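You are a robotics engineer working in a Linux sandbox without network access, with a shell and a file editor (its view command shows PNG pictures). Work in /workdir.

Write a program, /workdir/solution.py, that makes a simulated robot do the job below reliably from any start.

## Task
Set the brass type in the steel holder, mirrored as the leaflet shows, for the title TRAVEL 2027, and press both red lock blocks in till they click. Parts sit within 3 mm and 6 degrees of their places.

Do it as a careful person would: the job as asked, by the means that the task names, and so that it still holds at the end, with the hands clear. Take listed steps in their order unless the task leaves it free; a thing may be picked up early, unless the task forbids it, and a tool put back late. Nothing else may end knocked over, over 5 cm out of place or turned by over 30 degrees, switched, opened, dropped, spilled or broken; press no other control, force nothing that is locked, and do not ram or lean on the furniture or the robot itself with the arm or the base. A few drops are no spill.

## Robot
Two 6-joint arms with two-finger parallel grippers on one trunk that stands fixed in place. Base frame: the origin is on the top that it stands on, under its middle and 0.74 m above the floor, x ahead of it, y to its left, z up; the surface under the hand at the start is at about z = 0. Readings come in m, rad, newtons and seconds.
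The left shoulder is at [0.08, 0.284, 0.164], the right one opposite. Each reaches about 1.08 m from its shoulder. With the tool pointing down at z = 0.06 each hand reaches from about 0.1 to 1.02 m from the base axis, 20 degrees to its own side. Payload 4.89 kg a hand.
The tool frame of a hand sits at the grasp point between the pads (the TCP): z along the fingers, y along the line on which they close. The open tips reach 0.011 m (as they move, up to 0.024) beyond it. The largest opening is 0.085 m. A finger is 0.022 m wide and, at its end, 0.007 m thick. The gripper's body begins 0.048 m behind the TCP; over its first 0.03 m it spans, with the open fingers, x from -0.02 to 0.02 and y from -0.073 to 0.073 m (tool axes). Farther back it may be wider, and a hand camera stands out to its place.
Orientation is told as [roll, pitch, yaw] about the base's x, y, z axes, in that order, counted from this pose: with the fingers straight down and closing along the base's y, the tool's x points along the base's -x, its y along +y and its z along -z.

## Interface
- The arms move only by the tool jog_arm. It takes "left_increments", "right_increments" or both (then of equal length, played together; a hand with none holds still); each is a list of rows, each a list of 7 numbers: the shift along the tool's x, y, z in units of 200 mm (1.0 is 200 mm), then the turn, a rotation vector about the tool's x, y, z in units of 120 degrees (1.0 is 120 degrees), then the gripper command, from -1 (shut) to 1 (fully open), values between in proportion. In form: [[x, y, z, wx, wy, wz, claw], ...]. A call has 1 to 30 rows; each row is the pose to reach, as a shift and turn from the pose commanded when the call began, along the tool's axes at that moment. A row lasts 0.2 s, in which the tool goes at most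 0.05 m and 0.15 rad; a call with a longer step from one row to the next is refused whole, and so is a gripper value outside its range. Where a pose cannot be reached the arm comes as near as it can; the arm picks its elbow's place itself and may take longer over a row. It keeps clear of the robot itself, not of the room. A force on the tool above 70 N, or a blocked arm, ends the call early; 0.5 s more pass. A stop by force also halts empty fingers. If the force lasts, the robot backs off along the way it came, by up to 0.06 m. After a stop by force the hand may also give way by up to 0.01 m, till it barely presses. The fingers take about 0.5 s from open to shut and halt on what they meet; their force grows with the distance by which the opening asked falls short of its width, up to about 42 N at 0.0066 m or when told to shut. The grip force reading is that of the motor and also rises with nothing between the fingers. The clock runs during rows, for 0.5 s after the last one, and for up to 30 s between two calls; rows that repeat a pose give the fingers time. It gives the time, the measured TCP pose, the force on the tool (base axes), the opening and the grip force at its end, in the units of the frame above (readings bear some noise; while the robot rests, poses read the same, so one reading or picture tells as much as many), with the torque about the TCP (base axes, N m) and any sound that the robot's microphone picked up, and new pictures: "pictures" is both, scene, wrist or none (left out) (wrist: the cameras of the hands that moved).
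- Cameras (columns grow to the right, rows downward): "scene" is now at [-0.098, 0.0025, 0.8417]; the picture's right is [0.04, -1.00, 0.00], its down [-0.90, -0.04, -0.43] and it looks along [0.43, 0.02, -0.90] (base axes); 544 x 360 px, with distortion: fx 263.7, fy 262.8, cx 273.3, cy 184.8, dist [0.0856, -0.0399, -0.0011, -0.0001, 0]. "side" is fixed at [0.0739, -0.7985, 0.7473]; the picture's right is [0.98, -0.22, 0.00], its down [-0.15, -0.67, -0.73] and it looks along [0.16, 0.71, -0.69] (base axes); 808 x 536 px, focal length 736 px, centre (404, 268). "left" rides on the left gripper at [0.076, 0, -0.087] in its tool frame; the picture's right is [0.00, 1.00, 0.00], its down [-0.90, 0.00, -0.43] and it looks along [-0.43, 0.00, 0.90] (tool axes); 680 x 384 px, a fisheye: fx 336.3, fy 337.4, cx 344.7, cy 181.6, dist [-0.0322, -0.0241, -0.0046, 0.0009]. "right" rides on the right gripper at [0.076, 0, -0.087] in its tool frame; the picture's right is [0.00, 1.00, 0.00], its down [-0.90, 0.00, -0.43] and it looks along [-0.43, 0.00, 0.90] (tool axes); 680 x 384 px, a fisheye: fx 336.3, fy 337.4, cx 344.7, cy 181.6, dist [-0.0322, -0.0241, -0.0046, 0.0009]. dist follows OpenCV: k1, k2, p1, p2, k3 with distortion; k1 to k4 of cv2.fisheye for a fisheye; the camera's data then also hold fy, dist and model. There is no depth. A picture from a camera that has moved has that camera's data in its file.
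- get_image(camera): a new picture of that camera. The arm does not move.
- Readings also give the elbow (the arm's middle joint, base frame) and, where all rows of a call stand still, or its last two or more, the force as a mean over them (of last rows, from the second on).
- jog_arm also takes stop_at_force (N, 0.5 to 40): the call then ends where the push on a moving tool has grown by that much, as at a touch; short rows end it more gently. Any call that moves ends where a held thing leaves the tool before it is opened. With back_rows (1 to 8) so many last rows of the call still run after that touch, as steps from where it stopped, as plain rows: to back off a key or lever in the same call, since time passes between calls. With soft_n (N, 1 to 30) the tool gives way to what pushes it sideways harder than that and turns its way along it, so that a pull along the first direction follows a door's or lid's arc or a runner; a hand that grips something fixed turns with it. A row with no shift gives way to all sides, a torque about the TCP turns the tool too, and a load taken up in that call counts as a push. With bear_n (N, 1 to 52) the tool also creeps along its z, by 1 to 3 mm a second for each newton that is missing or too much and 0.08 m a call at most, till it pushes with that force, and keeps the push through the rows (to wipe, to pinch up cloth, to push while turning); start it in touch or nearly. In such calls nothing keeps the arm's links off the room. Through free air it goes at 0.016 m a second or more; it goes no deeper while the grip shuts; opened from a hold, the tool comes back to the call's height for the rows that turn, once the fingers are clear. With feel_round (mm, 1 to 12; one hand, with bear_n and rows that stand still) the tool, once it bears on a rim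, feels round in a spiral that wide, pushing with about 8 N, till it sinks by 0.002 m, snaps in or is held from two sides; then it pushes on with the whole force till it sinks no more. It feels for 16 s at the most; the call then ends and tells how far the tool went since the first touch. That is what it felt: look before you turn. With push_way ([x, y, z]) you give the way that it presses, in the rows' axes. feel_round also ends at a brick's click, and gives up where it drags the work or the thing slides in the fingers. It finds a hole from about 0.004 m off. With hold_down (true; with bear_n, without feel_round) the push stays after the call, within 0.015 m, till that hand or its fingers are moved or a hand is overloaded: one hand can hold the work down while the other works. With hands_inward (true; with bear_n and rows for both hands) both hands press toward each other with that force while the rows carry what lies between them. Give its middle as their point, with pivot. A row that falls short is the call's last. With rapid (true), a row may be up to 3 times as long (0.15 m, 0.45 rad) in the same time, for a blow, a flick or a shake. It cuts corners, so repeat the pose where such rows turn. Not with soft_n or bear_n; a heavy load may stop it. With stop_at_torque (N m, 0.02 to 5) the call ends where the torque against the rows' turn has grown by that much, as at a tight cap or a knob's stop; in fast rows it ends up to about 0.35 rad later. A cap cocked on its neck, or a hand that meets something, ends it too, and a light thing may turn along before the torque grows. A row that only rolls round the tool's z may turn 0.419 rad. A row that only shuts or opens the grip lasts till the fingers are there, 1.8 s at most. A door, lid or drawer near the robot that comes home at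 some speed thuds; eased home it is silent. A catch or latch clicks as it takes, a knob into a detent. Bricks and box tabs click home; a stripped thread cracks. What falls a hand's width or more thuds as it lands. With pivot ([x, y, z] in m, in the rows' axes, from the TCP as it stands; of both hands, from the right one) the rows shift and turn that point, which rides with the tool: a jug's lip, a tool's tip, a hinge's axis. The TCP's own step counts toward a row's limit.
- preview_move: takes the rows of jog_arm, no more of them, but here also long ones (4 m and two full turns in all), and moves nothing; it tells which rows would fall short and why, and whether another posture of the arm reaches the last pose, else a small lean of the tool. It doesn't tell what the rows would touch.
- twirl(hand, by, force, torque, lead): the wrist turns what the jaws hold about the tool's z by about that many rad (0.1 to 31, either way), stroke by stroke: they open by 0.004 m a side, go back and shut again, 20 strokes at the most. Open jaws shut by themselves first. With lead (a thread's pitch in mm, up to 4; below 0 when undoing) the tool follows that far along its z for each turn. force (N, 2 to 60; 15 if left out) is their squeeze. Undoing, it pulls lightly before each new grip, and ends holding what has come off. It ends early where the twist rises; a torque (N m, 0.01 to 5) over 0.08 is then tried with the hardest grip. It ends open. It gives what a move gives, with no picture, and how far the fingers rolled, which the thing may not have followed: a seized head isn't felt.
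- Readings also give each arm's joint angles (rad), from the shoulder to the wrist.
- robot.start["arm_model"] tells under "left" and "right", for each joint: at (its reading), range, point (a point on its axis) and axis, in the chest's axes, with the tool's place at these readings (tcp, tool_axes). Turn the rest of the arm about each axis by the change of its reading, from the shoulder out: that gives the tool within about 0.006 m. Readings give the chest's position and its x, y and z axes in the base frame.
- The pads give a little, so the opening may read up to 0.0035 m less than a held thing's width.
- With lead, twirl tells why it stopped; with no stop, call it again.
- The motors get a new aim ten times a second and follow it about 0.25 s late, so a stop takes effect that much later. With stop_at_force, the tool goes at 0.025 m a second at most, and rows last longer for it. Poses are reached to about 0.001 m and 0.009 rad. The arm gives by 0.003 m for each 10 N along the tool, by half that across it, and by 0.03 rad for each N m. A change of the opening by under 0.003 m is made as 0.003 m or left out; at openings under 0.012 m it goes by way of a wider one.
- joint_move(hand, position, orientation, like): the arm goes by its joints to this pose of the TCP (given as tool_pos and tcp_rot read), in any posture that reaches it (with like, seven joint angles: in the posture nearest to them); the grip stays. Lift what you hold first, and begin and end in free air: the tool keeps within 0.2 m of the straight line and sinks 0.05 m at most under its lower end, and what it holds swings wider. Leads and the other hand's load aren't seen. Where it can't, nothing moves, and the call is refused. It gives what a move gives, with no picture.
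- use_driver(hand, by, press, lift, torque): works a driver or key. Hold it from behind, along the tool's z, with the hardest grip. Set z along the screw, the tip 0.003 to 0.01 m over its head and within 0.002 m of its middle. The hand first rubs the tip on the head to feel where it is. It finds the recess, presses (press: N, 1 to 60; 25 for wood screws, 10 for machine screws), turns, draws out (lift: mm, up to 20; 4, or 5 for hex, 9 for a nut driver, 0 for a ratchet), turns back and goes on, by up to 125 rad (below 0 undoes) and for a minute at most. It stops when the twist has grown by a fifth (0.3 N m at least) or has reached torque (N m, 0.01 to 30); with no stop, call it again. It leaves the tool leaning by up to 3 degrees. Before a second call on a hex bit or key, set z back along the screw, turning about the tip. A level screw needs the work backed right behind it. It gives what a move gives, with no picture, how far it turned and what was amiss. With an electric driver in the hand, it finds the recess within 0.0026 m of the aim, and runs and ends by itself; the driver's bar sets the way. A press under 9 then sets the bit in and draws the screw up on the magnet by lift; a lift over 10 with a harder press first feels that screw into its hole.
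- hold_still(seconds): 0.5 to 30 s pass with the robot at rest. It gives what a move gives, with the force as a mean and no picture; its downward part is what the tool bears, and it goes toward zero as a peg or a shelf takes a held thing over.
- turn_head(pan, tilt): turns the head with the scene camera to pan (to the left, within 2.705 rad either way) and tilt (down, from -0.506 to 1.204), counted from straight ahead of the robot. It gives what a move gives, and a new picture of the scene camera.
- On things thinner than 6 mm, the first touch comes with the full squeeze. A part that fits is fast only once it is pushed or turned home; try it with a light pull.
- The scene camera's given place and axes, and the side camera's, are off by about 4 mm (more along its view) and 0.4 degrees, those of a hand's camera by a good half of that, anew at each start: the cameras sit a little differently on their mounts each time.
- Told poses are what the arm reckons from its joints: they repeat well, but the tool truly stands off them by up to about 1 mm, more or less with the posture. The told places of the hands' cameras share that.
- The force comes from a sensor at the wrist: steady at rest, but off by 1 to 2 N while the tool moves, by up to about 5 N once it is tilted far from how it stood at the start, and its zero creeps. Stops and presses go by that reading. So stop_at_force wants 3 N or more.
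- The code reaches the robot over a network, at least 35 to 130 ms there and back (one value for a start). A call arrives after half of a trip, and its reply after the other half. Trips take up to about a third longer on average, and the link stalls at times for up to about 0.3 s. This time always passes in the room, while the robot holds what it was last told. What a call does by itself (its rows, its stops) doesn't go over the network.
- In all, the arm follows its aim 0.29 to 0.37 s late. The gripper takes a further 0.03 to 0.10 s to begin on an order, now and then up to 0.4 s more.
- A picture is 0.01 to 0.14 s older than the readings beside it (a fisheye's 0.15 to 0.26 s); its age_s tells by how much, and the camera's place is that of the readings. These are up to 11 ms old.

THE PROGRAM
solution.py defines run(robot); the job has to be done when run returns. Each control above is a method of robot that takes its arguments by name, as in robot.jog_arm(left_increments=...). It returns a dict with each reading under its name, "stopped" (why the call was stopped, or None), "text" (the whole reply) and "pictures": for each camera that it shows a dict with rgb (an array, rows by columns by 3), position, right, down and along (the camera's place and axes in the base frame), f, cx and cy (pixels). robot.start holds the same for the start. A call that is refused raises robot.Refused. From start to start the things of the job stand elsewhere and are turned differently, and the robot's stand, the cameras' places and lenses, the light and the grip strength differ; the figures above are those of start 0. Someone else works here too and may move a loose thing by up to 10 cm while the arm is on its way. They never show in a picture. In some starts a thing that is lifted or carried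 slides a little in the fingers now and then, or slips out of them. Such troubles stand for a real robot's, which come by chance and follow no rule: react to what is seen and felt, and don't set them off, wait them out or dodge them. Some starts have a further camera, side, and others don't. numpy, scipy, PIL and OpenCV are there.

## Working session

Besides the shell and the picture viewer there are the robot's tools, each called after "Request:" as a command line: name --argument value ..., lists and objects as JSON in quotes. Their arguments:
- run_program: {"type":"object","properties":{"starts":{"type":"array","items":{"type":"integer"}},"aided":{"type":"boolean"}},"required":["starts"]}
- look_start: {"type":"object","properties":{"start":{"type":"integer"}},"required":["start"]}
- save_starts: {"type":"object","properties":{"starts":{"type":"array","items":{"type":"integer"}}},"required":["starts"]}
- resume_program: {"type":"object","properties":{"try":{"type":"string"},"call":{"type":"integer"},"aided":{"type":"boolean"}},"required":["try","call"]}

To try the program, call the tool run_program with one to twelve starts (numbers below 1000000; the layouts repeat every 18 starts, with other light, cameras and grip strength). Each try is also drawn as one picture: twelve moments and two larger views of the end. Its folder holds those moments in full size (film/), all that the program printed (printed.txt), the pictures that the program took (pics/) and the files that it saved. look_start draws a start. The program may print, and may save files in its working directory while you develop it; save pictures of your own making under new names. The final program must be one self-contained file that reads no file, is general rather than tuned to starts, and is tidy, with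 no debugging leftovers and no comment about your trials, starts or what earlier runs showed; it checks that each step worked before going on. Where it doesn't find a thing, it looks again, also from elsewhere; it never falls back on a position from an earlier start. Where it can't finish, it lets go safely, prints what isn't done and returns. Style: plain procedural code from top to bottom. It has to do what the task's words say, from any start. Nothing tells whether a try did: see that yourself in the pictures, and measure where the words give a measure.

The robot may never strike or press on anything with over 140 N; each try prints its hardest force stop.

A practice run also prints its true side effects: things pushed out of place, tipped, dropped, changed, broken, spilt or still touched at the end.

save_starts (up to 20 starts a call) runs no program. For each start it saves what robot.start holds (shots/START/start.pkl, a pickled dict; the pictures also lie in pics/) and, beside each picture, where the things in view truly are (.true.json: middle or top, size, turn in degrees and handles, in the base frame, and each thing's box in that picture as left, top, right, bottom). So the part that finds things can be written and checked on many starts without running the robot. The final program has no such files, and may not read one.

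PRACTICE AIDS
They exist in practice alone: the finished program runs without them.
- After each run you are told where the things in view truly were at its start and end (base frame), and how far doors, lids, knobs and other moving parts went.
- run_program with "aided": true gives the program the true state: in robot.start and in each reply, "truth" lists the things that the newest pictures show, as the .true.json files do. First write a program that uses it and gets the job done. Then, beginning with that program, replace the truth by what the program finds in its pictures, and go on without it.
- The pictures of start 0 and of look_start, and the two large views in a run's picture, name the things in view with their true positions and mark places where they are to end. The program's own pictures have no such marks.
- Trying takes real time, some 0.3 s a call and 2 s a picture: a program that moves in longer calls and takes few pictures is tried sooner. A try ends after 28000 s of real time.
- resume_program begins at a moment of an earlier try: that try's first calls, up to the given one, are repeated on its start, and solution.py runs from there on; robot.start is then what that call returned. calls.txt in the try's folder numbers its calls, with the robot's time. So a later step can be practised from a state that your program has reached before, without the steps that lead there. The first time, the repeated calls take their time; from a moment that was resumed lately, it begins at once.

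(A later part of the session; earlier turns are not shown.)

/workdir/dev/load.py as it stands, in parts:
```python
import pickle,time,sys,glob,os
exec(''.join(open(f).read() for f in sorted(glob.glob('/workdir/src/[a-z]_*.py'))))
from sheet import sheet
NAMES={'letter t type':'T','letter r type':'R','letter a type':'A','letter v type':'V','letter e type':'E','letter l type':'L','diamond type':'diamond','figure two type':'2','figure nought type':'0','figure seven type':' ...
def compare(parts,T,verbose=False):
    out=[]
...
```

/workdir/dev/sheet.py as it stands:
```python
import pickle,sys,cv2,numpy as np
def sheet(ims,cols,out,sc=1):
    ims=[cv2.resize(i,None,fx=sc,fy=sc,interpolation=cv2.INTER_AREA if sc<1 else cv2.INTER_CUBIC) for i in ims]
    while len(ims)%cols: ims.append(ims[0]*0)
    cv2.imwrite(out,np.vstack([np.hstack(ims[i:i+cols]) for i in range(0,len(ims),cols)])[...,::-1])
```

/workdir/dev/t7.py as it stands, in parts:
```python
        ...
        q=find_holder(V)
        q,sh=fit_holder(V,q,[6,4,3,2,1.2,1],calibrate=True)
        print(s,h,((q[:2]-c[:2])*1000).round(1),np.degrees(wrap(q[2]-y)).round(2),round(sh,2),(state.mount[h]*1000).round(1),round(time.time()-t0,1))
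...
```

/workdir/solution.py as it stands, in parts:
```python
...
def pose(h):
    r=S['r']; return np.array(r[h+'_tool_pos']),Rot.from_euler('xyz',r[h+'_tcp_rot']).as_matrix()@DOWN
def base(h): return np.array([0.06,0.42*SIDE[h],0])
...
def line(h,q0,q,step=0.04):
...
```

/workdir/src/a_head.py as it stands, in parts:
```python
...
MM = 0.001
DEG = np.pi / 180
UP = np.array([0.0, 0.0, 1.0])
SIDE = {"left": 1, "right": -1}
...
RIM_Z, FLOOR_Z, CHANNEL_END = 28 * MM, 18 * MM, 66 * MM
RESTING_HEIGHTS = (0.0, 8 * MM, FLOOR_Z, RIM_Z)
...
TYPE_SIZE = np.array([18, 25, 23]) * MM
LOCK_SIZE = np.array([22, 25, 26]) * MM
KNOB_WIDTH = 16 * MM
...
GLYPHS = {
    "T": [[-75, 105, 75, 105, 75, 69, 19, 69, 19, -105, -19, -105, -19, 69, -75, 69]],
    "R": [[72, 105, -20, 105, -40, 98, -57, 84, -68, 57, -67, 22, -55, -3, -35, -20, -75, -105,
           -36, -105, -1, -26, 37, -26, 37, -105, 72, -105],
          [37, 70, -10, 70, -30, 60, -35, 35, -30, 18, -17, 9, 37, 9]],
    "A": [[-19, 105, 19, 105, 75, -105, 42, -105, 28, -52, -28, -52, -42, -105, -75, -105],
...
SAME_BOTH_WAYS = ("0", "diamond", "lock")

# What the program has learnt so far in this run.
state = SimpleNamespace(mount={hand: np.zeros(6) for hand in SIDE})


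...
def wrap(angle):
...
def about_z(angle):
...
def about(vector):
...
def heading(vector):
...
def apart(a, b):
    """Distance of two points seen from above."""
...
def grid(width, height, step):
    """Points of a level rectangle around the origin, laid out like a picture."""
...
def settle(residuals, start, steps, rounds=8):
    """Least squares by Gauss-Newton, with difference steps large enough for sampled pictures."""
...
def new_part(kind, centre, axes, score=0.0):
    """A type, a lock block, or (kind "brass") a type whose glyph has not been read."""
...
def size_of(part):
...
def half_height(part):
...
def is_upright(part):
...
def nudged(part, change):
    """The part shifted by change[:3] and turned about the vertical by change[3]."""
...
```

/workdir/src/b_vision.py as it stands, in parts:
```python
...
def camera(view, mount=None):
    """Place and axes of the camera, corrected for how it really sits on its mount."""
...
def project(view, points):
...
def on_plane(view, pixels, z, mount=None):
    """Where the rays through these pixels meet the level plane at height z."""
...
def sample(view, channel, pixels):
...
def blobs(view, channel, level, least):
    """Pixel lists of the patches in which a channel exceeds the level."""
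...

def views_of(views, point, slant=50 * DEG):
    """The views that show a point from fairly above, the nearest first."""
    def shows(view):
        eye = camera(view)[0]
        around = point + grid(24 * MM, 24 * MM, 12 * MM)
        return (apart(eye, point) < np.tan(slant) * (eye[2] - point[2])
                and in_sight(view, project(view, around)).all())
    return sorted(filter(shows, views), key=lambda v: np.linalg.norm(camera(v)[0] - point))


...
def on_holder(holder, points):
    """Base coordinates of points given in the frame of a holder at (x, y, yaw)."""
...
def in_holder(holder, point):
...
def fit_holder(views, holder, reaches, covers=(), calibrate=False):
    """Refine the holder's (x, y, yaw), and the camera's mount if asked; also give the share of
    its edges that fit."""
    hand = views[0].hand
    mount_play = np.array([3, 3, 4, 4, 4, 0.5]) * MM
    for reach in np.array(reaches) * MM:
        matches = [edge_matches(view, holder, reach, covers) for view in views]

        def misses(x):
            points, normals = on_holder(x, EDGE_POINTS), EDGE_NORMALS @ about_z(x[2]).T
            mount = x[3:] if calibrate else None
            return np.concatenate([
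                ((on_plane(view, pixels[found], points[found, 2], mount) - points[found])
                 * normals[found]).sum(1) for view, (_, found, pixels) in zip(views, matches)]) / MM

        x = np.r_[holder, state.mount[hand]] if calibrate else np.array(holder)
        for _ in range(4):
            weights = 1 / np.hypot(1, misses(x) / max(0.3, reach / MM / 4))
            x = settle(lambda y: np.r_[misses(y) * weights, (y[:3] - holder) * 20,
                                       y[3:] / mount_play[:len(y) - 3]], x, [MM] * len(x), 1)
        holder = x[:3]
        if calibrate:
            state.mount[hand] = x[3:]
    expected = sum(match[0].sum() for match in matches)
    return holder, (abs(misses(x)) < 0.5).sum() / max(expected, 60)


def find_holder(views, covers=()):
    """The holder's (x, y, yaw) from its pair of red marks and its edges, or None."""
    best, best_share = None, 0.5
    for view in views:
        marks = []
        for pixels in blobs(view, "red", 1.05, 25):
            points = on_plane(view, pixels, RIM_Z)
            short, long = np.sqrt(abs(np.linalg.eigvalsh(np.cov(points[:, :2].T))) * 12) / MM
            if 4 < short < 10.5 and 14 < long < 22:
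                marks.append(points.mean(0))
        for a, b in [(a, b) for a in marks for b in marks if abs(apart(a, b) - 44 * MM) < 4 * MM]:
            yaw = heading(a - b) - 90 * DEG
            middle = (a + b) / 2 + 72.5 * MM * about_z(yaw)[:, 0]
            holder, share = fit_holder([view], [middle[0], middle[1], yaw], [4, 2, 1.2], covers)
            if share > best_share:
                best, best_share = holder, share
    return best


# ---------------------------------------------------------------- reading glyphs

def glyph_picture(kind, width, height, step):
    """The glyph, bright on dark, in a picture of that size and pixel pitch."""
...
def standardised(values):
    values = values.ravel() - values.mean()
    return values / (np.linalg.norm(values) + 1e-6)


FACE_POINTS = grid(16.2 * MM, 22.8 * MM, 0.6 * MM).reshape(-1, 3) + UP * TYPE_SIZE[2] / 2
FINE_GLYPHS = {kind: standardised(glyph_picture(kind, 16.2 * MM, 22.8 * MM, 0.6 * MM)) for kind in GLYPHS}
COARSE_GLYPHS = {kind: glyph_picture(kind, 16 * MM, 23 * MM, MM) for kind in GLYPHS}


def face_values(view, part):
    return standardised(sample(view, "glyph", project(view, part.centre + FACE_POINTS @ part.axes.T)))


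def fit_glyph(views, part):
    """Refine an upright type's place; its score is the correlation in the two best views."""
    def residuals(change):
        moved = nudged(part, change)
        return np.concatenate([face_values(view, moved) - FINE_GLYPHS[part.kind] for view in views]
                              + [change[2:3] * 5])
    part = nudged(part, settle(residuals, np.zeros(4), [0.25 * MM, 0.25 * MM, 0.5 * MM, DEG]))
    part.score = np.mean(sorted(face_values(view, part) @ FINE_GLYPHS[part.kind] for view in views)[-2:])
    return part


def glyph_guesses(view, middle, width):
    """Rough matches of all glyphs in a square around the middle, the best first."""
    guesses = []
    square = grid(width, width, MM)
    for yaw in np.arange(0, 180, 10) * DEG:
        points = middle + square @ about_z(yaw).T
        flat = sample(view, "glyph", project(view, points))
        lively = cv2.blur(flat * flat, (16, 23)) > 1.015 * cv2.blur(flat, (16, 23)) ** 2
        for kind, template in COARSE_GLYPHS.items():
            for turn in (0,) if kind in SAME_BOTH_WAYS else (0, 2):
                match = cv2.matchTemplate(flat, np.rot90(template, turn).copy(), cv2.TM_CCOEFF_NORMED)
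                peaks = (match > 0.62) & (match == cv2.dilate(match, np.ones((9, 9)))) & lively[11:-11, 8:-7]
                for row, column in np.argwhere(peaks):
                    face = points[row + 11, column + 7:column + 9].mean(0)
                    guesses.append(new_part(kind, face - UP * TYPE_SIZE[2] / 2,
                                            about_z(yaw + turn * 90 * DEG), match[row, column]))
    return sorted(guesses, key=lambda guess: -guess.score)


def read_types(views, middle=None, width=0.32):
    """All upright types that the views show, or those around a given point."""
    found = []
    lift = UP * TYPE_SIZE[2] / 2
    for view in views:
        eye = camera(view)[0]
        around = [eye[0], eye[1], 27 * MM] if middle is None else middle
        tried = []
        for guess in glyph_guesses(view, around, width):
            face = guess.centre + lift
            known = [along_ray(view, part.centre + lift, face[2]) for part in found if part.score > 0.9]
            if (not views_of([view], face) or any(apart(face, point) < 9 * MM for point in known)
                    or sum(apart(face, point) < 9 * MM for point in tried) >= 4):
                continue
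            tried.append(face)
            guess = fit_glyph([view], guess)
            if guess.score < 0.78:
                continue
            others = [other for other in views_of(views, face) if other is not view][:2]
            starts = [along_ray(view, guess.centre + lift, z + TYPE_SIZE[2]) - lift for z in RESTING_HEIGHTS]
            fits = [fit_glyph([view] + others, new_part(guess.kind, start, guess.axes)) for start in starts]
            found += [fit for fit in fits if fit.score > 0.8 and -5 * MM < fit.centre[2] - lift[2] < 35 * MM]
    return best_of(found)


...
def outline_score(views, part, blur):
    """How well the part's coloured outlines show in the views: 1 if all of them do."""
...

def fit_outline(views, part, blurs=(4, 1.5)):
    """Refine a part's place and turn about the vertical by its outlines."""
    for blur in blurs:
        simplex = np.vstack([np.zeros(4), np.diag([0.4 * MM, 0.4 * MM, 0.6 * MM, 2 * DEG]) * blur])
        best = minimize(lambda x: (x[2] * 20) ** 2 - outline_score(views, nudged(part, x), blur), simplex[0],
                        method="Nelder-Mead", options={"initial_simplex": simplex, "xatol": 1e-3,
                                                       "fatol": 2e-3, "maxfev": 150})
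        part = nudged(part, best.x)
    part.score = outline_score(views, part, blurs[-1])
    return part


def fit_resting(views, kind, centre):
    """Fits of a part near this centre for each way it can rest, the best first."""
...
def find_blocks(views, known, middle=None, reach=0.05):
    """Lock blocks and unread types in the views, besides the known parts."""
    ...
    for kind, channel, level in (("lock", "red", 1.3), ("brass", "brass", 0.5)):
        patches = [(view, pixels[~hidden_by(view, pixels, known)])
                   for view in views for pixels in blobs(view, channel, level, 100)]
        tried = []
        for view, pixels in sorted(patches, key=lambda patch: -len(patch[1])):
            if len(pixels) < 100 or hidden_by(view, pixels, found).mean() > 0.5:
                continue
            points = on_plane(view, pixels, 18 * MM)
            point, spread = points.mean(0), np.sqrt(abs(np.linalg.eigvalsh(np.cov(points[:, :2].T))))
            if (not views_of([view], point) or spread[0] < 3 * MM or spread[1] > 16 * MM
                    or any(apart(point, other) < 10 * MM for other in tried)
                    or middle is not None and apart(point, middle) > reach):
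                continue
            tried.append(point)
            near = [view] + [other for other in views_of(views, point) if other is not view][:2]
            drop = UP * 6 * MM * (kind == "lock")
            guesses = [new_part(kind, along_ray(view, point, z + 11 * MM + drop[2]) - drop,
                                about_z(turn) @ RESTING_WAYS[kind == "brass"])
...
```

View /tmp/a.png

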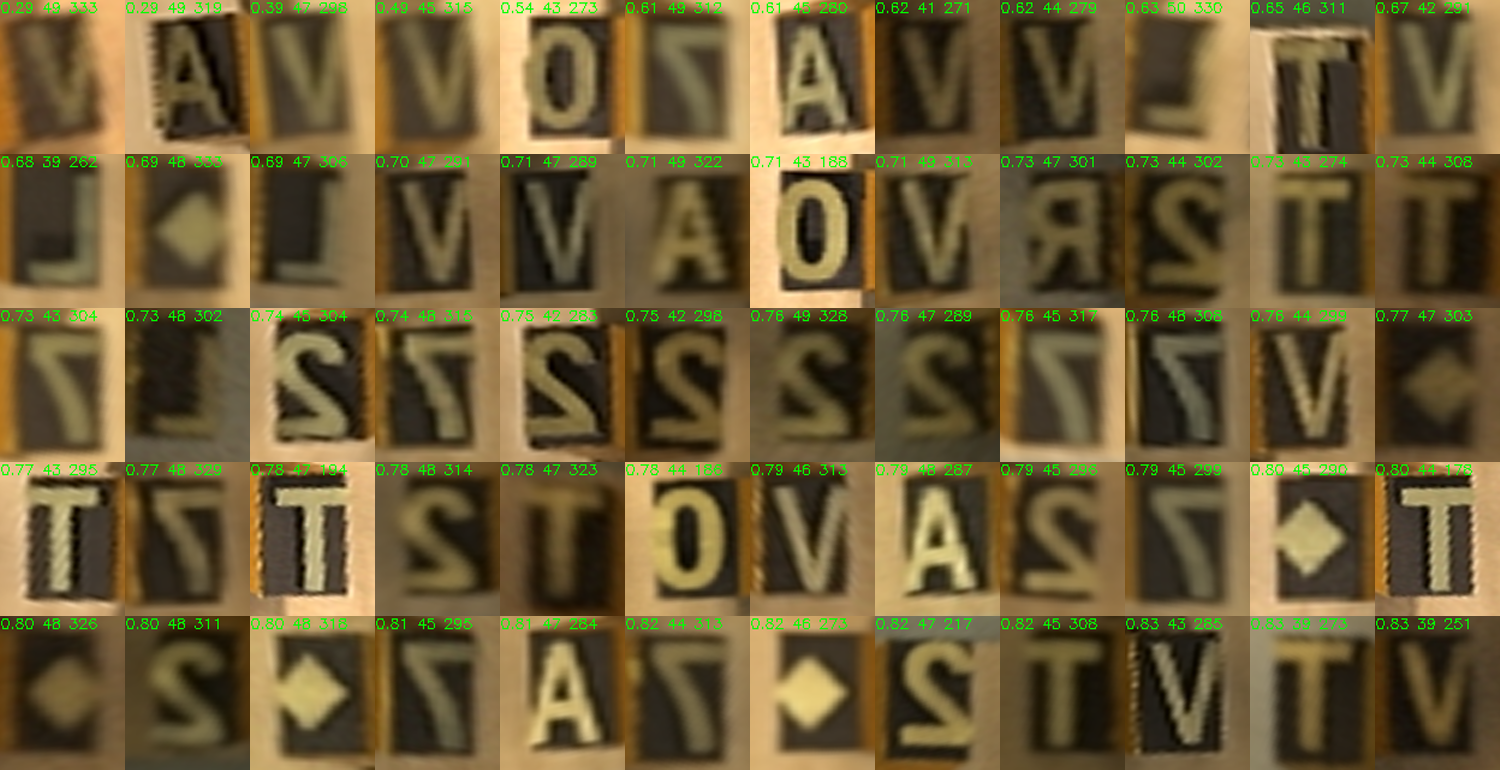

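```bash
cd /workdir/src; python3 - <<'E'
s=open('b_vision.py').read()
old=s[s.index("FACE_POINTS = grid("):s.index("def glyph_guesses")]
new='''FACE_POINTS = grid(16.2 * MM, 22.8 * MM, 0.6 * MM).reshape(-1, 3) + UP * TYPE_SIZE[2] / 2
FINE_GLYPHS = {kind: glyph_picture(kind, 16.2 * MM, 22.8 * MM, 0.6 * MM).ravel() for kind in GLYPHS}
COARSE_GLYPHS = {kind: glyph_picture(kind, 16 * MM, 23 * MM, MM) for kind in GLYPHS}


def glyph_comparison(view, part):
    """A function that gives how a type placed near this one differs from what the view shows.

    The glyph stands proud of the black face, so points that see past the face are left out."""
    sight = (part.centre + part.axes[:, 2] * TYPE_SIZE[2] / 2 - camera(view)[0]) @ part.axes
    on_face = FACE_POINTS[:, :2] + sight[:2] / max(-sight[2], 0.04) * 1.6 * MM
    keep = (abs(on_face) < TYPE_SIZE[:2] / 2 - 0.9 * MM).all(1)
    points, wanted = FACE_POINTS[keep], standardised(FINE_GLYPHS[part.kind][keep])
    return lambda placed: wanted - standardised(
        sample(view, "glyph", project(view, placed.centre + points @ placed.axes.T)))


def fit_glyph(views, part, stiffness=5):
    """Refine an upright type's place; its score is the correlation in the two best views."""
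    comparisons = [glyph_comparison(view, part) for view in views]

    def residuals(change):
        moved = nudged(part, change)
        return np.concatenate([differs(moved) for differs in comparisons] + [change[2:3] * stiffness])
    part = nudged(part, settle(residuals, np.zeros(4), [0.25 * MM, 0.25 * MM, 0.5 * MM, DEG]))
    part.score = np.mean(sorted(1 - np.sum(differs(part) ** 2) / 2 for differs in comparisons)[-2:])
    return part


'''
s=s.replace(old,new)
s=s.replace("values = values.ravel() - values.mean()","values = values - values.mean()")
s=s.replace("def read_types(views, middle=None, width=0.32):","def read_types(views, middle=None, width=0.3):")
s=s.replace("""            if (not views_of([view], face) or any(""","""            if (not views_of([view], face, 43 * DEG) or any(""")
old=s[s.index("    best, best_share = None, 0.5"):s.index("# ---------------------------------------------------------------- reading glyphs")]
new='''    guesses = []
    for view in views:
        marks = []
        for pixels in blobs(view, "red", 1.05, 25):
            points = on_plane(view, pixels, RIM_Z)
            short, long = extents(points)
            if 4 * MM < short < 10.5 * MM and 14 * MM < long < 22 * MM:
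                marks.append(points.mean(0))
        for a, b in [(a, b) for a in marks for b in marks if abs(apart(a, b) - 44 * MM) < 4 * MM]:
            yaw = heading(a - b) - 90 * DEG
            middle = (a + b) / 2 + 72.5 * MM * about_z(yaw)[:, 0]
            guesses.append(fit_holder([view], [middle[0], middle[1], yaw], [4, 2, 1.2], covers))
    guesses = [guess for guess in guesses if guess.share > 0.45]
    return max(guesses, key=lambda guess: guess.count).holder if guesses else None


'''
s=s.replace(old,new)
s=s.replace("""    expected = sum(match[0].sum() for match in matches)
    return holder, (abs(misses(x)) < 0.5).sum() / max(expected, 60)
""","""    count = (abs(misses(x)) < 0.5).sum()
    return SimpleNamespace(holder=holder, count=count,
                           share=count / max(sum(match[0].sum() for match in matches), 40))
""")
s=s.replace('''camera's mount if asked; also give the share of
    its edges that fit."""''','''camera's mount if asked; also give the count and
    the share of its edge points that fit."""''')
s=s.replace("""    hand = views[0].hand
    mount_play""","""    hand, start = views[0].hand, np.array(holder)
    mount_play""")
s=s.replace("(y[:3] - holder) * 20,","(y[:3] - start) * [500, 500, 30],")
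s=s.replace("""def views_of(views""",'''def extents(points):
    """Width and length of the rectangle that has the same spread as these level points."""
    return np.sqrt(abs(np.linalg.eigvalsh(np.cov(points[:, :2].T))) * 12)


def views_of(views''')
s=s.replace("""            point, spread = points.mean(0), np.sqrt(abs(np.linalg.eigvalsh(np.cov(points[:, :2].T))))
            if (not views_of([view], point) or spread[0] < 3 * MM or spread[1] > 16 * MM""","""            point, (short, long) = points.mean(0), extents(points)
            if (not views_of([view], point) or short < 10 * MM or long > 55 * MM""")
s=s.replace("def fit_outline(views, part, blurs=(4, 1.5)):","def fit_outline(views, part, blurs=(4, 1.5), stiffness=20):").replace("lambda x: (x[2] * 20) ** 2 - outline_score(views, nudged(part, x), blur), simplex[0],\n                        method","lambda x: (x[2] * stiffness) ** 2 - outline_score(views, nudged(part, x), blur),\n                        simplex[0], method")
open('b_vision.py','w').write(s)
s=open('a_head.py').read()
s=s.replace('''# What the program has learnt so far in this run.
state = SimpleNamespace(mount={hand: np.zeros(6) for hand in SIDE})
''','''# The robot, its last readings and what the program has learnt so far; filled in by begin().
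state = SimpleNamespace()


class Hitch(Exception):
    """A step did not go as planned."""
''')
open('a_head.py','w').write(s)
E
cat > c_motion.py <<'E'
# ---------------------------------------------------------------- moving the working arm
# Only one arm works at a time; the other waits behind the robot. A pose is the TCP's x, y, z,
# the tool's yaw (counted on past a full turn, as the wrist must turn) and its lean as a level
# rotation vector. At yaw 0 the camera is on the side toward -x.

FINGERS_DOWN = np.diag([-1.0, 1.0, -1.0])
FINGER_TIP = 24 * MM
FULLY_OPEN = 85 * MM
LANE_X, CARRY_Z = 0.22, 0.097


def begin(robot):
    vars(state).update(robot=robot, readings=dict(robot.start), hand="left", held=None, sounds=[],
                       aim={}, opening={}, mount={}, holder={}, loose=[], placed=[], surveys=0)
    for hand in SIDE:
        state.hand = hand
        joints = reading("joint angles")
        state.aim[hand] = measured_pose(SIDE[hand] * (joints[6] - joints[0]))
        state.opening[hand] = FULLY_OPEN
        state.mount[hand] = np.zeros(6)


def reading(name):
    return np.array(state.readings[f"{state.hand}_{name}"])


def aim():
    return state.aim[state.hand].copy()


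def other_hand():
    return "left" if state.hand == "right" else "right"


def arm_base(hand):
    return np.array([0.06, 0.42 * SIDE[hand], 0])


def tool_pose(position, yaw, lean=0.0):
    """A pose that leans about the fingers' closing line; above 0 the camera comes on top."""
    return np.r_[position, yaw, lean * about_z(yaw)[:2, 1]]


def shifted(pose, shift):
    return pose + np.r_[shift, 0, 0, 0]


def attitude(pose):
    return about([pose[4], pose[5], 0]) @ about_z(pose[3]) @ FINGERS_DOWN


def measured_pose(near_yaw=None):
    near_yaw = aim()[3] if near_yaw is None else near_yaw
    turn = Rotation.from_euler("xyz", reading("tcp_rot")).as_matrix()
    lean = np.cross(UP, turn[:, 2])
    lean /= np.sinc(np.arccos(min(turn[2, 2], 1)) / np.pi)
    yaw = near_yaw + wrap(heading((about(-lean) @ turn)[:, 0]) - near_yaw)
    return np.r_[reading("tool_pos"), yaw, lean[:2]]


def middle_yaw(pose):
    """The yaw at which the wrist stands in the middle of its range near this pose."""
    reach = pose[:3] - 0.242 * attitude(pose)[:, 2] - arm_base(state.hand)
    return heading(reach) + SIDE[state.hand] * np.arcsin(min(1, 0.134 / np.hypot(*reach[:2])))


def route(goal, start=None):
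    """Stops on the way to a goal. Long moves and turns are made in the free lane over the trays."""
    start = aim() if start is None else start
    goal = goal.copy()
    goal[3] = middle_yaw(goal) + wrap(goal[3] - middle_yaw(goal))
    if np.linalg.norm(goal[3:] - start[3:]) < 0.3 and apart(start, goal) < 0.1:
        return [goal]
    side, stops = SIDE[state.hand], []
    for end in (start, goal):
        above = np.r_[end[:2], max(end[2], CARRY_Z), end[3:]]
        lane = tool_pose([LANE_X, side * np.clip(side * end[1], -0.27, 0.16), above[2]], 0)
        lane[3] = np.clip(end[3], middle_yaw(lane) - 2.9, middle_yaw(lane) + 2.9)
        stops += [lane, above, goal] if stops else [above, lane]
    return stops


def path_through(stops, step, turn=0.14):
    path = [aim()]
    for stop in stops:
        change = stop - path[-1]
        count = max(np.linalg.norm(change[:3]) / step, np.linalg.norm(change[3:]) / turn)
        path += list(np.linspace(path[-1], stop, int(np.ceil(count - 1e-6)) + 1)[1:])
    return path[1:] or [aim()]


def increments(path):
    """The path as rows for jog_arm, with turns counted on past half a turn."""
    start, axes = aim(), attitude(aim())
    rows, last = [], np.array([0, 0, 0, 1.0])
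    for pose in path:
        quaternion = Rotation.from_matrix(axes.T @ attitude(pose)).as_quat()
        last = quaternion if quaternion @ last >= 0 else -quaternion
        sine = np.linalg.norm(last[:3]) + 1e-12
        turn = last[:3] / sine * 2 * np.arctan2(sine, last[3])
        rows.append(np.r_[(pose - start)[:3] @ axes / 0.2, turn / (120 * DEG),
                          2 * state.opening[state.hand] / FULLY_OPEN - 1].tolist())
    return {state.hand + "_increments": rows}


def can_reach(goal, *further):
    """Whether the arm can take the route to the goal and go on straight through further shifts."""
    stops = route(goal)
    stops += [shifted(stops[-1], shift) for shift in further]
    path = path_through(stops, 0.15, 0.45)[-30:]
    try:
        return "every row is in reach" in state.robot.preview_move(**increments(path))["text"]
    except state.robot.Refused:
        return False


def jog(path, **options):
    """Play up to 20 poses, keep the readings and notice a part that has left the fingers."""
    start = aim()
    reply = state.robot.jog_arm(**increments(path), **options)
    state.readings.update(reply)
    state.sounds += [line for line in reply["text"].splitlines() if line.startswith("heard:")]
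    state.aim[state.hand] = path[-1]
    now = measured_pose()
    astray = np.linalg.norm((now - path[-1])[:3]) > 3 * MM
    if "feel_round" in options:
        state.aim[state.hand] = now
    elif reply["stopped"] or astray:
        way = np.concatenate([np.linspace(a, b, 100) for a, b in zip([start] + path, path)])
        joints = reading("joint angles")
        now = measured_pose(SIDE[state.hand] * (joints[6] - joints[0]))
        misses = np.linalg.norm((way - now) * [1, 1, 1, 0.05, 0.05, 0.05], axis=1)
        state.aim[state.hand] = way[misses.argmin()] if misses.min() < 1.5 * MM else now
    if state.held and reading("width") < state.held.width - 4 * MM:
        state.held = None
        raise Hitch("a part slipped out of the fingers")
    if (reply["stopped"] or astray) and not {"stop_at_force", "bear_n"} & set(options):
        raise Hitch(f"the arm did not get to its aim ({reply['stopped'] or 'out of reach'})")
    return reply


def move(stops, picture=False):
    """Go through free air; if asked, come to rest and give the hand camera's view."""
    path = path_through(stops, 0.04)
    path += [path[-1]] * 2 * picture
    while len(path) > 20:
        jog(path[:18])
        path = path[18:]
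    if not picture:
        return jog(path)
    reply = jog(path, pictures="wrist")
    return make_view(reply["pictures"][state.hand], state.hand, reading("width"))


def look_from(pose):
    return move(route(pose), picture=True)


def touch(shift, force=4, step=4 * MM):
    """Go by a shift until something is met; give the way that was left."""
    goal = shifted(aim(), shift)
    jog(path_through([goal], max(step, np.linalg.norm(shift) / 20)), stop_at_force=force)
    return (goal - aim())[:3] @ shift / np.linalg.norm(shift)


def rise_to(z):
    move([shifted(aim(), UP * max(0, z - aim()[2]))])


def set_fingers(opening):
    state.opening[state.hand] = opening
    jog([aim()])


def on_arc(pan):
    """The pose high above the table that the arm has when its first joint points this way."""
    return tool_pose(arm_base(state.hand) + about_z(pan) @ [0.35, -SIDE[state.hand] * 0.134, 0.5], pan)


def arc(start, end):
    return [on_arc(pan) for pan in np.linspace(start, end, int(abs(end - start) / 0.105) + 2)]


def park():
    """Raise the working arm and swing it round behind the robot."""
    side, pose = SIDE[state.hand], aim()
    stops = [shifted(pose, UP * max(0, 0.4 - pose[2]))]
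    if pose[2] < 0.2:
        stops = route(tool_pose([LANE_X, side * 0.08, 0.15], -side * 0.7))
    move(stops + arc(middle_yaw(stops[-1]), side * 2.88))


def unpark():
    side = SIDE[state.hand]
    move(arc(side * 2.88, -side * 0.7) + [tool_pose([LANE_X, side * 0.08, 0.16], -side * 0.7)])


def change_hands():
    park()
    state.hand = other_hand()
    unpark()


def within_reach(hand, point):
    return 0.25 < apart(point, arm_base(hand)) < 0.91


def use_hand_for(point):
    if not within_reach(state.hand, point) and within_reach(other_hand(), point):
        change_hands()


E
cat > d_task.py <<'E'
# ---------------------------------------------------------------- looking for things

def slots():
    """Kind and centre, in the holder's frame, of each place in the order of the leaflet."""
    return [SimpleNamespace(kind=kind, first=i == 0, centre=np.array(
                [-CHANNEL_END + 12 * MM, y, FLOOR_Z + LOCK_SIZE[2] / 2] if kind == "lock" else
                [CHANNEL_END - (i + 0.5) * TYPE_SIZE[0], y, FLOOR_Z + TYPE_SIZE[2] / 2]))
            for y, kinds in ROWS for i, kind in enumerate(kinds)]


def holder_now():
    """The holder as the working hand measured it; the arms differ by a millimetre or two."""
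    return state.holder.get(state.hand, state.holder.get(other_hand()))


def part_in(slot, holder):
    return new_part(slot.kind, on_holder(holder, slot.centre), about_z(holder[2]))


def placed_parts():
    return [part_in(slot, holder_now()) for slot in state.placed]


def lane_views(variant):
    """Views along the lane, from the holder out over the far tray; variants look from elsewhere."""
    way = -SIDE[state.hand]
    x, z, yaw = [(LANE_X, 0.135, 90), (0.25, 0.17, -40), (0.23, 0.17, 170)][variant % 3]
    poses = [tool_pose([x, way * y, z], way * yaw * DEG) for y in np.arange(-0.14, 0.43, 0.08)]
    return [look_from(pose) for pose in poses if can_reach(pose)]


def locate_holder(views=(), calibrate=False):
    """Find the holder and measure it from four sides."""
    holder = find_holder(views)
    for variant in range(4):
        if holder is not None:
            middle = middle_yaw(tool_pose([holder[0], holder[1], 0.1], 0))
            poses = [tool_pose(about_z(middle + turn) @ [ahead, 0, z] + [holder[0], holder[1], 0], middle + turn)
                     for turn, ahead, z in [(2.3, 0.033, CARRY_Z), (0.8, 0.017, 0.15),
                                            (-0.8, 0.033, CARRY_Z), (-2.3, 0.017, 0.15)]]
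            close = [look_from(pose) for pose in poses if can_reach(pose)]
            for start in (holder, find_holder(close)) if close else ():
                if start is not None:
                    mount = state.mount[state.hand]
                    covers = [part_in(slot, start) for slot in state.placed]
                    fit = fit_holder(close, start, [6, 4, 3, 2, 1.2, 1], covers, calibrate and len(close) > 2)
                    if fit.share > 0.55:
                        other = state.holder.get(other_hand(), fit.holder)
                        if apart(other, fit.holder) > 4 * MM or abs(wrap(other[2] - fit.holder[2])) > 1.5 * DEG:
                            del state.holder[other_hand()]
                        state.holder[state.hand] = fit.holder
                        return
                    state.mount[state.hand] = mount
        holder = find_holder(lane_views(variant))
    raise Hitch("the holder was not found")


def on_its_support(part):
    """The part at the height of the surface it stands on, if that is one of the known ones."""
    foot = part.centre[2] - half_height(part)
    nearest = min(RESTING_HEIGHTS, key=lambda z: abs(z - foot))
    return nudged(part, [0, 0, nearest - foot, 0]) if abs(nearest - foot) < 3 * MM else part


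def take_note(views, middle=None):
    """Replace what is known of the loose parts in these views, or around the middle given."""
    placed = placed_parts()
    types = read_types(views) if middle is None else read_types(views[:4], middle, 0.08)
    seen = types + find_blocks(views, types + placed + state.loose * (middle is not None), middle)
    seen = [on_its_support(part) for part in seen if all(apart(part.centre, p.centre) > 9 * MM for p in placed)]
    kept = [part for part in state.loose if all(apart(part.centre, p.centre) > 14 * MM for p in seen)
            and (middle is not None or len(views_of(views, part.centre, 38 * DEG)) < 2)]
    state.loose = kept + seen
    return seen


def survey():
    set_fingers(FULLY_OPEN)
    views = lane_views(state.surveys // 2)
    state.surveys += 1
    holder = find_holder(views)
    if state.hand not in state.holder or holder is not None and apart(holder, holder_now()) > 5 * MM:
        locate_holder(views, calibrate=not state.mount[state.hand].any())
    take_note(views)


def examine(part):
    """Look at a part from all sides that can be reached; give it as it is then seen, or None."""
    state.opening[state.hand] = 0.06
    way = -SIDE[state.hand]
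    level = part.axes[:, abs(part.axes[2]).argmin()]
    yaws = sorted(heading(level) + np.arange(4) * 90 * DEG, key=lambda yaw: wrap(yaw - middle_yaw(aim())))
    poses = [tool_pose(part.centre + about_z(yaw) @ [-0.01, 0, 0.066], yaw) for yaw in yaws]
    near_x = np.clip(part.centre[0], 0.225 if abs(part.centre[1]) > 0.25 else 0.15, 0.23)
    poses = [tool_pose([x, part.centre[1] + way * 0.03, 0.105], way * 90 * DEG)
             for x in (near_x, near_x + 0.05)] + poses
    views = [look_from(pose) for pose in poses if leaflet_room(pose) > 0 and can_reach(pose)]
    forget(part)
    views = views_of(views, part.centre)
    seen = [p for p in take_note(views, part.centre + UP * half_height(part))
            if apart(p.centre, part.centre) < 25 * MM]
    if not seen:
        return None
    found = min(seen, key=lambda p: apart(p.centre, part.centre))
    if found.kind not in GLYPHS:
        forget(found)
        found = on_its_support(fit_resting(views, found.kind, found.centre)[0])
        state.loose.append(found)
    return found


def forget(part):
    state.loose = [other for other in state.loose if other is not part]


def refit(view, part):
    """The part as one close view shows it at its known height, or None if it is not there."""
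    if part.kind in GLYPHS:
        starts = [nudged(part, np.r_[shift, 0]) for shift in grid(7.5 * MM, 7.5 * MM, 2.5 * MM).reshape(-1, 3)]
        differs = glyph_comparison(view, part)
        fit = fit_glyph([view], min(starts, key=lambda start: np.sum(differs(start) ** 2)), 3000)
        return fit if fit.score > 0.75 else None
    fit = fit_outline([view], part, (6, 3, 1.5), 500)
    return fit if fit.score > 0.4 else None


# ---------------------------------------------------------------- taking and putting down

HOVER = 50 * MM
PAD_SHIFT = 3 * MM
SET_DOWN_SPOTS = [np.array([x, side * y, 0]) for y in (0.145, 0.19, 0.12) for x in (0.07, 0.04) for side in (1, -1)]


def leaflet_room(pose):
    """How far the hand and its camera stay from the nearest place that the leaflet can have."""
    corners = pose[:3] + np.array([[0.1, 0, -0.087], [0, 0.05, -0.03], [0, -0.05, -0.03]]) @ attitude(pose).T
    return min(0.31 + 0.5 * z - x + max(0, abs(y) - 0.33) for x, y, z in corners)


def grasp_pose(part, yaw, lean=0.0, shift=0.0):
    """The pose whose finger tips reach to the middle of a type, or of an upright lock's knob."""
    tips = part.centre + UP * 1.5 * MM - part.axes[:, 0] * shift
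    if part.kind == "lock":
        tips = tips + part.axes[:, 2] * (3 * MM if is_upright(part) else 7 * MM)
    pose = tool_pose(tips, yaw, lean)
    return shifted(pose, -FINGER_TIP * attitude(pose)[:, 2])


def grip_widths(part, yaw):
    """The part's width between fingers at this yaw, and the least that they may close on."""
    across = abs(about_z(yaw)[:, 1] @ part.axes) @ size_of(part)
    if part.kind == "lock":
        return (KNOB_WIDTH + 2 * MM if is_upright(part) else across), KNOB_WIDTH
    return across, (across if part.kind in GLYPHS else TYPE_SIZE[0])


def crowding(part, yaw):
    """How many points of the open fingers would come down on other parts."""
    inner = grip_widths(part, yaw)[0] / 2 + 3.5 * MM
    finger = grid(24 * MM, 8 * MM, 2 * MM).reshape(-1, 3) + [0, inner + 4 * MM, 0]
    points = part.centre + np.vstack([finger, -finger]) @ about_z(yaw).T
    others = [other for other in state.loose + placed_parts() if apart(other.centre, part.centre) > 9 * MM]
    return sum((abs((points - other.centre) * [1, 1, 0] @ other.axes) < size_of(other) / 2).all(1).sum()
               for other in others)


def can_take(pose):
    return can_reach(shifted(pose, UP * HOVER), -UP * (HOVER + 2 * MM))


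def carried(pose):
    """The held part as it is with the tool at this pose."""
    part, axes = state.held.part, attitude(pose)
    return new_part(part.kind, pose[:3] + axes @ part.centre, axes @ part.axes)


def note_held(part, width):
    pose = measured_pose()
    axes = attitude(pose)
    state.held = SimpleNamespace(width=width, part=new_part(
        part.kind, (part.centre - pose[:3]) @ axes, axes.T @ part.axes))


def pick(part, yaw, lean=0.0, shift=0.0):
    """Look at the part once more from just above, take it and lift it."""
    width, least = grip_widths(part, yaw)
    state.opening[state.hand] = width + (7 * MM if part.kind in GLYPHS else 10 * MM)
    seen = refit(look_from(shifted(grasp_pose(part, yaw, lean, shift), UP * HOVER)), part)
    if seen is None:
        forget(part)
        raise Hitch(f"the {part.kind} is not where it was seen")
    yaw = aim()[3] + heading((seen.axes @ part.axes.T)[:, 0])
    move([shifted(grasp_pose(seen, yaw, lean, shift), UP * 19 * MM)])
    forget(part)
    if touch(-UP * 19 * MM, step=5 * MM) > 3.5 * MM:
        raise Hitch(f"the fingers met something beside the {part.kind}")
    set_fingers(0)
    if not least - 2 * MM < reading("width") < max(width, 26 * MM) + 2 * MM:
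        raise Hitch(f"the fingers did not close on the {part.kind} as they should")
    across = attitude(aim())[:, 1]
    seen.centre += across * ((reading("tool_pos") - seen.centre) @ across)
    note_held(seen, reading("width"))
    rise_to(max(CARRY_Z, aim()[2] + 30 * MM))


def let_go(room=7 * MM):
    width, state.held = reading("width"), None
    set_fingers(min(width + room, FULLY_OPEN))


def free_spots():
    """Places behind the trays with nothing near, the nearest to the hand first."""
    def is_free(spot):
        x, y, _ = in_holder(holder_now(), spot)
        return (not (abs(x) < 0.115 and -0.085 < y < 0.13)
                and all(apart(spot, part.centre) > 55 * MM for part in state.loose))
    return sorted(filter(is_free, SET_DOWN_SPOTS), key=lambda spot: spot[1] * aim()[1] < 0)


def set_down(yaws, lean, upright=False):
    """Put the held part on a free spot, with the tool at the first of the yaws that it can reach."""
    for spot, yaw in [(spot, yaw) for spot in free_spots() for yaw in yaws]:
        pose = tool_pose([0, 0, 0], yaw, lean)
        part = carried(pose)
        pose = shifted(pose, spot + UP * half_height(part) - part.centre)
        if can_take(pose):
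            move(route(shifted(pose, UP * HOVER)))
            move([shifted(aim(), -UP * (HOVER - 15 * MM))])
            touch(-UP * 21 * MM, step=3 * MM)
            part = carried(measured_pose())
            let_go(12 * MM)
            rise_to(CARRY_Z)
            fall = np.cross(part.axes[:, abs(part.axes[2]).argmax()], UP)
            fall *= np.sign(part.axes[2, abs(part.axes[2]).argmax()])
            part.axes = about(fall) @ part.axes
            state.loose.append(on_its_support(part))
            return
    raise Hitch("no free spot to put a part down is in reach")


def is_set_down(part):
    return any(apart(part.centre, spot) < 15 * MM for spot in SET_DOWN_SPOTS)


def open_directions():
    """Directions in which the hand has room to lean at the set-down spots, the best first."""
    return SIDE[state.hand] * np.array([25, 5, 45, -20]) * DEG


def move_aside(part):
    """Take a part by whichever faces can be reached and put it where there is room all round."""
    level = part.axes[:, abs(part.axes[2]).argmin()]
    yaws = heading(level) + np.arange(4) * 90 * DEG
    if part.kind == "lock" and is_upright(part):
        yaws = heading(level) + np.arange(12) * 30 * DEG
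    grasps = sorted([(yaw, lean * DEG) for lean in (0, 12, -12, 24, -24, 36) for yaw in yaws],
                    key=lambda grasp: crowding(part, grasp[0]) + abs(grasp[1]) * 10
                    - min(0, leaflet_room(grasp_pose(part, *grasp))) * 1000)
    for yaw, lean in grasps:
        if can_take(grasp_pose(part, yaw, lean)):
            pick(part, yaw, lean)
            front = part.axes[:, 2] if abs(part.axes[2, 2]) < 0.5 else part.axes[:, 0]
            turns = [direction + half for half in (0, np.pi) for direction in open_directions()]
            return set_down([yaw + turn - heading(front) for turn in turns], lean)
    forget(part)
    raise Hitch(f"the {part.kind} cannot be reached")


def turn_up(part):
    """Bring a lying or unread part one step nearer to standing face up."""
    use_hand_for(part.centre)
    part = examine(part)
    if part is None or is_upright(part) and part.kind != "brass":
        return
    if is_set_down(part) and not is_upright(part):
        front = part.axes[:, 2] if part.axes[2, 2] > -0.5 else part.axes[:, 0]
        for yaw in heading(front) + np.array([0, np.pi][:1 + (part.axes[2, 2] < -0.5)]):
            if np.cos(yaw - open_directions()[0]) > 0.6 and can_take(grasp_pose(part, yaw, 50 * DEG)):
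                pick(part, yaw, 50 * DEG)
                return set_down(open_directions() + np.pi, -30 * DEG)
    move_aside(part)


# ---------------------------------------------------------------- setting the holder

DROP_GAP = 4 * MM


def pose_for(slot, holder, back=0.0):
    """The tool pose that puts the held part into the slot, or that far short of it."""
    held = carried(tool_pose([0, 0, 0], 0))
    pose = tool_pose([0, 0, 0], holder[2] - heading(held.axes[:, 0]))
    return shifted(pose, on_holder(holder, slot.centre - [back, 0, 0]) - carried(pose).centre)


def take_for(part, slot):
    """Pick the part up so that it can go straight into the slot; False if there is no such way."""
    ways = [(part, 0), (part, np.pi)]
    if part.kind in SAME_BOTH_WAYS:
        turned = nudged(part, [0, 0, 0, np.pi])
        ways += [(turned, 0), (turned, np.pi)]
    plans = []
    for way, half in ways:
        yaw = heading(way.axes[:, 0]) + half
        take = grasp_pose(way, yaw, 0, PAD_SHIFT)
        put = grasp_pose(part_in(slot, holder_now()), holder_now()[2] + half, 0, PAD_SHIFT + DROP_GAP)
        room = min(leaflet_room(take), leaflet_room(put), 0.04)
        twist = max(abs(wrap(pose[3] - middle_yaw(pose))) for pose in (take, put))
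        if crowding(way, yaw) < 3 and twist < 2.97:
            plans.append((twist - 100 * room, way, yaw, take, put))
    for _, way, yaw, take, put in sorted(plans, key=lambda plan: plan[0]):
        if can_take(take) and can_take(put):
            part.axes = way.axes
            pick(part, yaw, 0, PAD_SHIFT)
            return True
    return False


def height_over(pose):
    return reading("tool_pos")[2] - pose[2]


def insert(slot):
    """Lower the held part into its channel and slide it up to its neighbour."""
    gap = 0 if slot.kind == "lock" else DROP_GAP
    above = pose_for(slot, holder_now(), gap)
    above[2] = CARRY_Z
    view = look_from(above)
    held = carried(measured_pose())
    fit = fit_holder([view], holder_now(), [3, 2, 1.2], placed_parts() + [held])
    if fit.share < 0.4:
        locate_holder([view])
        raise Hitch("the holder has been moved")
    seen = refit(view, held)
    if seen is None or apart(seen.centre, held.centre) > 2 * MM:
        raise Hitch(f"the {slot.kind} has shifted in the fingers")
    if slot.kind == "lock":
        note_held(new_part(held.kind, held.centre, seen.axes), state.held.width)
    seat = pose_for(slot, fit.holder, gap)
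    seat[3] = aim()[3] + wrap(seat[3] - aim()[3])
    move([shifted(seat, UP * 27 * MM)])
    touch(-UP * 28.5 * MM, step=5 * MM)
    for _ in range(2):
        if height_over(seat) > 4 * MM:
            jog([aim()], bear_n=8, feel_round=3)
    if height_over(seat) > 4 * MM:
        raise Hitch(f"the {slot.kind} did not go into the channel")
    if gap:
        along = about_z(fit.holder[2])[:, 0]
        move([shifted(aim(), UP * 0.8 * MM)])
        for force in (4, 9):
            left = (seat - aim())[:3] @ along + gap
            if left > 0.8 * MM:
                touch(along * (left + 2 * MM), force, 1.5 * MM)
    let_go()
    state.placed.append(slot)
    view = move([np.r_[aim()[:2], CARRY_Z - 10 * MM, aim()[3:]]], picture=True)
    if not sits_right(view, slot, fit.holder):
        state.placed.pop()
        raise Hitch(f"the {slot.kind} does not sit in its place")


def sits_right(view, slot, holder):
    wanted = part_in(slot, holder)
    seen = refit(view, wanted)
    return seen is not None and apart(seen.centre, wanted.centre) < 2.5 * MM


def clicked():
    return any("snap" in sound or "click" in sound for sound in state.sounds)


def press_lock(slot):
    """Press the lock's knob with the shut fingers, harder and harder until it clicks."""
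    knob = part_in(slot, holder_now()).centre + UP * (LOCK_SIZE[2] / 2 + FINGER_TIP)
    knob -= about_z(holder_now()[2])[:, 0] * 2 * MM
    set_fingers(0)
    move([tool_pose(knob + UP * 8 * MM, aim()[3])])
    touch(-UP * 12 * MM, step=2 * MM)
    for force in (15, 30, 42, 52):
        if clicked():
            break
        jog([aim()] * 6, bear_n=force)
    jog(path_through([shifted(aim(), UP * 45 * MM)], 0.02), stop_at_force=40)
    state.aim[state.hand] = measured_pose()
    return clicked()


def recover():
    """After a hitch, get clear of everything with an empty hand."""
    if not state.held and state.opening[state.hand] == 0:
        let_go(10 * MM)
    rise_to(CARRY_Z)
    if state.held:
        lean = aim()[4:] @ about_z(aim()[3])[:2, 1]
        set_down([direction + half for half in (0, np.pi) for direction in open_directions()], lean)


def next_step(slot):
    """Do the next thing that brings a part into this slot; True once it is in."""
    def effort(part):
        return (apart(part.centre, holder_now()) > 0.09, not is_set_down(part),
                not within_reach(state.hand, part.centre), -part.score)
    ready = [part for part in state.loose if part.kind == slot.kind and is_upright(part)]
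    lying = [part for part in state.loose if part.kind == ("lock" if slot.kind == "lock" else "brass")]
    if ready:
        part = min(ready, key=effort)
        use_hand_for(part.centre)
        if state.hand not in state.holder:
            locate_holder()
        if take_for(part, slot):
            state.sounds.clear()
            insert(slot)
            return True
        if is_set_down(part):
            change_hands()
        else:
            move_aside(part)
    elif lying:
        turn_up(min(lying, key=effort))
    else:
        if state.surveyed == state.hand:
            change_hands()
        survey()
        state.surveyed = state.hand
    return False


def fill(slot):
    """Bring the right part into the slot, trying again after each hitch."""
    state.surveyed = None
    for _ in range(25):
        try:
            recover()
            if next_step(slot):
                return True
        except Hitch as hitch:
            print(f"While setting the {slot.kind}: {hitch}; trying again.")
            state.surveyed = None
    return False


def run(robot):
    begin(robot)
    for hand in SIDE:
        state.hand = hand
        park()
    unpark()
    survey()
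    change_hands()
    survey()
    for slot in slots():
        if not fill(slot):
            print(f"Not done: the {slot.kind} and what follows it.")
            break
        if slot.kind == "lock" and not press_lock(slot):
            print("Not done: a lock block did not click.")
    park()
E
cat > ../dev/tail.py <<'E'


# ================= development only =================
import pickle as _pk, time as _tm
_log=[]
def _f(x):
    if isinstance(x,SimpleNamespace):
        if hasattr(x,'axes'): return '%s%s y%.1f up%s s%.2f'%(x.kind,(x.centre*1000).round(1),np.degrees(heading(x.axes[:,0] if abs(x.axes[2,2])>.5 else x.axes[:,2])),x.axes[2].round(1),x.score)
        if hasattr(x,'share'): return 'H%s %.2f n%d sh%.2f'%((x.holder[:2]*1000).round(1),np.degrees(x.holder[2]),x.count,x.share)
        if hasattr(x,'first'): return 'slot:'+x.kind
        return 'view'
    if isinstance(x,np.ndarray): return str((x*1000).round(1))
    if isinstance(x,(list,tuple)): return '['+', '.join(_f(i) for i in x)+']' if x and not hasattr(x[0],'picture') else '%d views'%len(x)
    if isinstance(x,float): return '%.4f'%x
    return str(x)[:80]
def _wrap(name,before=True,after=False):
    fn=globals()[name]
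    def w(*a,**k):
        if before: print('%6.1f %s %s(%s)'%(state.readings['clock'],state.hand[0],name,', '.join(_f(x) for x in a)),flush=True)
        r=fn(*a,**k)
        if after: print('%6.1f %s   %s(%s) -> %s'%(state.readings['clock'],state.hand[0],name,'' if before else ', '.join(_f(x) for x in a),_f(r)),flush=True)
        return r
    globals()[name]=w
for n in ['survey','locate_holder','pick','set_down','move_aside','turn_up','insert','change_hands','press_lock']: _wrap(n)
for n in ['refit','touch','examine','take_note']: _wrap(n,False,True)
_fh=fit_holder
def fit_holder(v,h,r,*a,**k):
    o=_fh(v,h,r,*a,**k)
    if r[0]!=4: print('         fit_holder',len(v),_f(o),'d',((o.holder-h)*1000).round(1),(state.mount[state.hand]*1000).round(1) if len(v)>1 else '')
    return o
_mv=make_view
def make_view(p,h,o):
    _log.append(dict(pic={**p,'rgb':cv2.imencode('.png',p['rgb'])[1]},hand=h,opening=o,clock=state.readings['clock'],mount=state.mount[h],truth=state.readings.get('truth'),pose=measured_pose(),held=state.held))
    return _mv(p,h,o)
_jog=jog
def jog(path,**o):
    try: r=_jog(path,**o)
    finally:
        R=state.readings
        if 'bear_n' in o or 'heard' in R['text'] or (R['stopped'] and 'changed by as much' not in R['stopped']):
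            print('%6.1f     jog'%R['clock'],o,(reading('tool_pos')*1000).round(1),'w',reading('width'),str(R['stopped'])[:150],[l for l in R['text'].splitlines() if l.startswith('heard')])
    return r
_run=run
def run(robot):
    t0=_tm.time()
    try: _run(robot)
    finally:
        print('real',_tm.time()-t0); _pk.dump(_log,open('views.pkl','wb'))
E
cat > ../dev/build.sh <<'E'
#!/bin/bash
cd /workdir; cat src/[a-z]_*.py > solution.py
[ "$1" = dev ] && cat dev/tail.py >> solution.py
python3 -c "import solution"; rm -rf __pycache__; wc -l solution.py
E
chmod +x ../dev/build.sh; ../dev/build.sh dev; cd ../dev; sed -i 's/^from sheet import sheet/from sheet import sheet\nstate.mount={h:np.zeros(6) for h in SIDE}/' load.py; sed -i 's/q,sh=fit_holder(V,q,\[6,4,3,2,1.2,1\],calibrate=True)/f=fit_holder(V,q,[6,4,3,2,1.2,1],calibrate=True); q,sh=f.holder,f.share/' t7.py; python3 t7.py 9 13
```

```text
1249 solution.py
9 right [ 0.4 -0.4] 0.29 0.92 [ 0.6  2.1 -2.7 -2.3  3.  -0. ] 0.3
     BAD L V 0 [ 0.403 -0.048  0.008] err [182.3 125.5 -12.1] 76.7 up [0. 0. 1.] score 0.83
     BAD L V 0 [ 0.385 -0.047  0.028] err [164.1 127.5   8.2] 75.6 up [0. 0. 1.] score 0.82
         lock lock 0 [0.159 0.318 0.021] err [0.  0.1 0.3] 0.2 up [0. 0. 1.] score 0.7
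    time 2.6 1.5 8 1 [0.97 0.97 0.96 0.94 0.94 0.94 0.83 0.82]
9 left [ 1.2 -1.5] 0.22 0.86 [ 0.8 -1.8  0.1 -0.7  1.  -0. ] 0.2
     BAD 7 7 0 [ 0.16  -0.175  0.02 ] err [ 0.7 -1.3 -0.5] -0.0 up [0. 0. 1.] score 0.86
     BAD V V 0 [ 0.222 -0.175  0.02 ] err [ 0.8 -1.1  0.1] -1.8 up [0. 0. 1.] score 0.81
         lock lock 0 [ 0.16  -0.278  0.023] err [ 1.3 -0.3  1.7] 2.0 up [0. 0. 1.] score 0.76
    time 3.2 1.4 5 1 [0.97 0.96 0.94 0.86 0.81]
  missing [('figure two type', [0.1, -0.138, 0.009])]
13 right [1.1 0.2] -0.08 0.89 [-1.  -1.7  0.4 -0.4  0.4  0. ] 0.2
     BAD diamond diamond 0 [0.221 0.061 0.023] err [ 0.5 -1.4  3.4] 0.3 up [0. 0. 1.] score 0.98
         lock lock 0 [0.251 0.261 0.013] err [ 0.8  0.9 -0.4] 1.1 up [0. 0. 1.] score 0.7
     BAD brass T 90 [0.275 0.138 0.008] err [-0.9  1.4 -0.6] -2.0 up [-1.  0.  0.] score 0.59
    time 2.5 1.5 5 2 [0.98 0.97 0.97 0.97 0.94]
13 left [ 0.9 -1.3] -0.32 0.92 [-1.2  1.9 -3.4 -1.6  3.9  0. ] 0.3
     BAD L diamond 0 [ 0.373 -0.347  0.014] err [152.2 -21.5  -5.6] -87.4 up [0. 0. 1.] score 0.85
     BAD L diamond 0 [ 0.354 -0.344  0.039] err [133.  -18.   18.8] -87.1 up [0. 0. 1.] score 0.84
     BAD L 2 0 [ 0.374 -0.221  0.011] err [153.4   1.2  -9. ] 85.7 up [0. 0. 1.] score 0.82
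     BAD L 2 0 [ 0.358 -0.219  0.032] err [137.4   3.4  11.7] 85.6 up [0. 0. 1.] score 0.8
     BAD lock lock 0 [ 0.16  -0.378  0.025] err [1.  0.3 3.5] -2.3 up [0. 0. 1.] score 0.79
    time 2.8 1.1 10 1 [0.99 0.96 0.94 0.93 0.9  0.9  0.85 0.84 0.82 0.8 ]
  missing []
```

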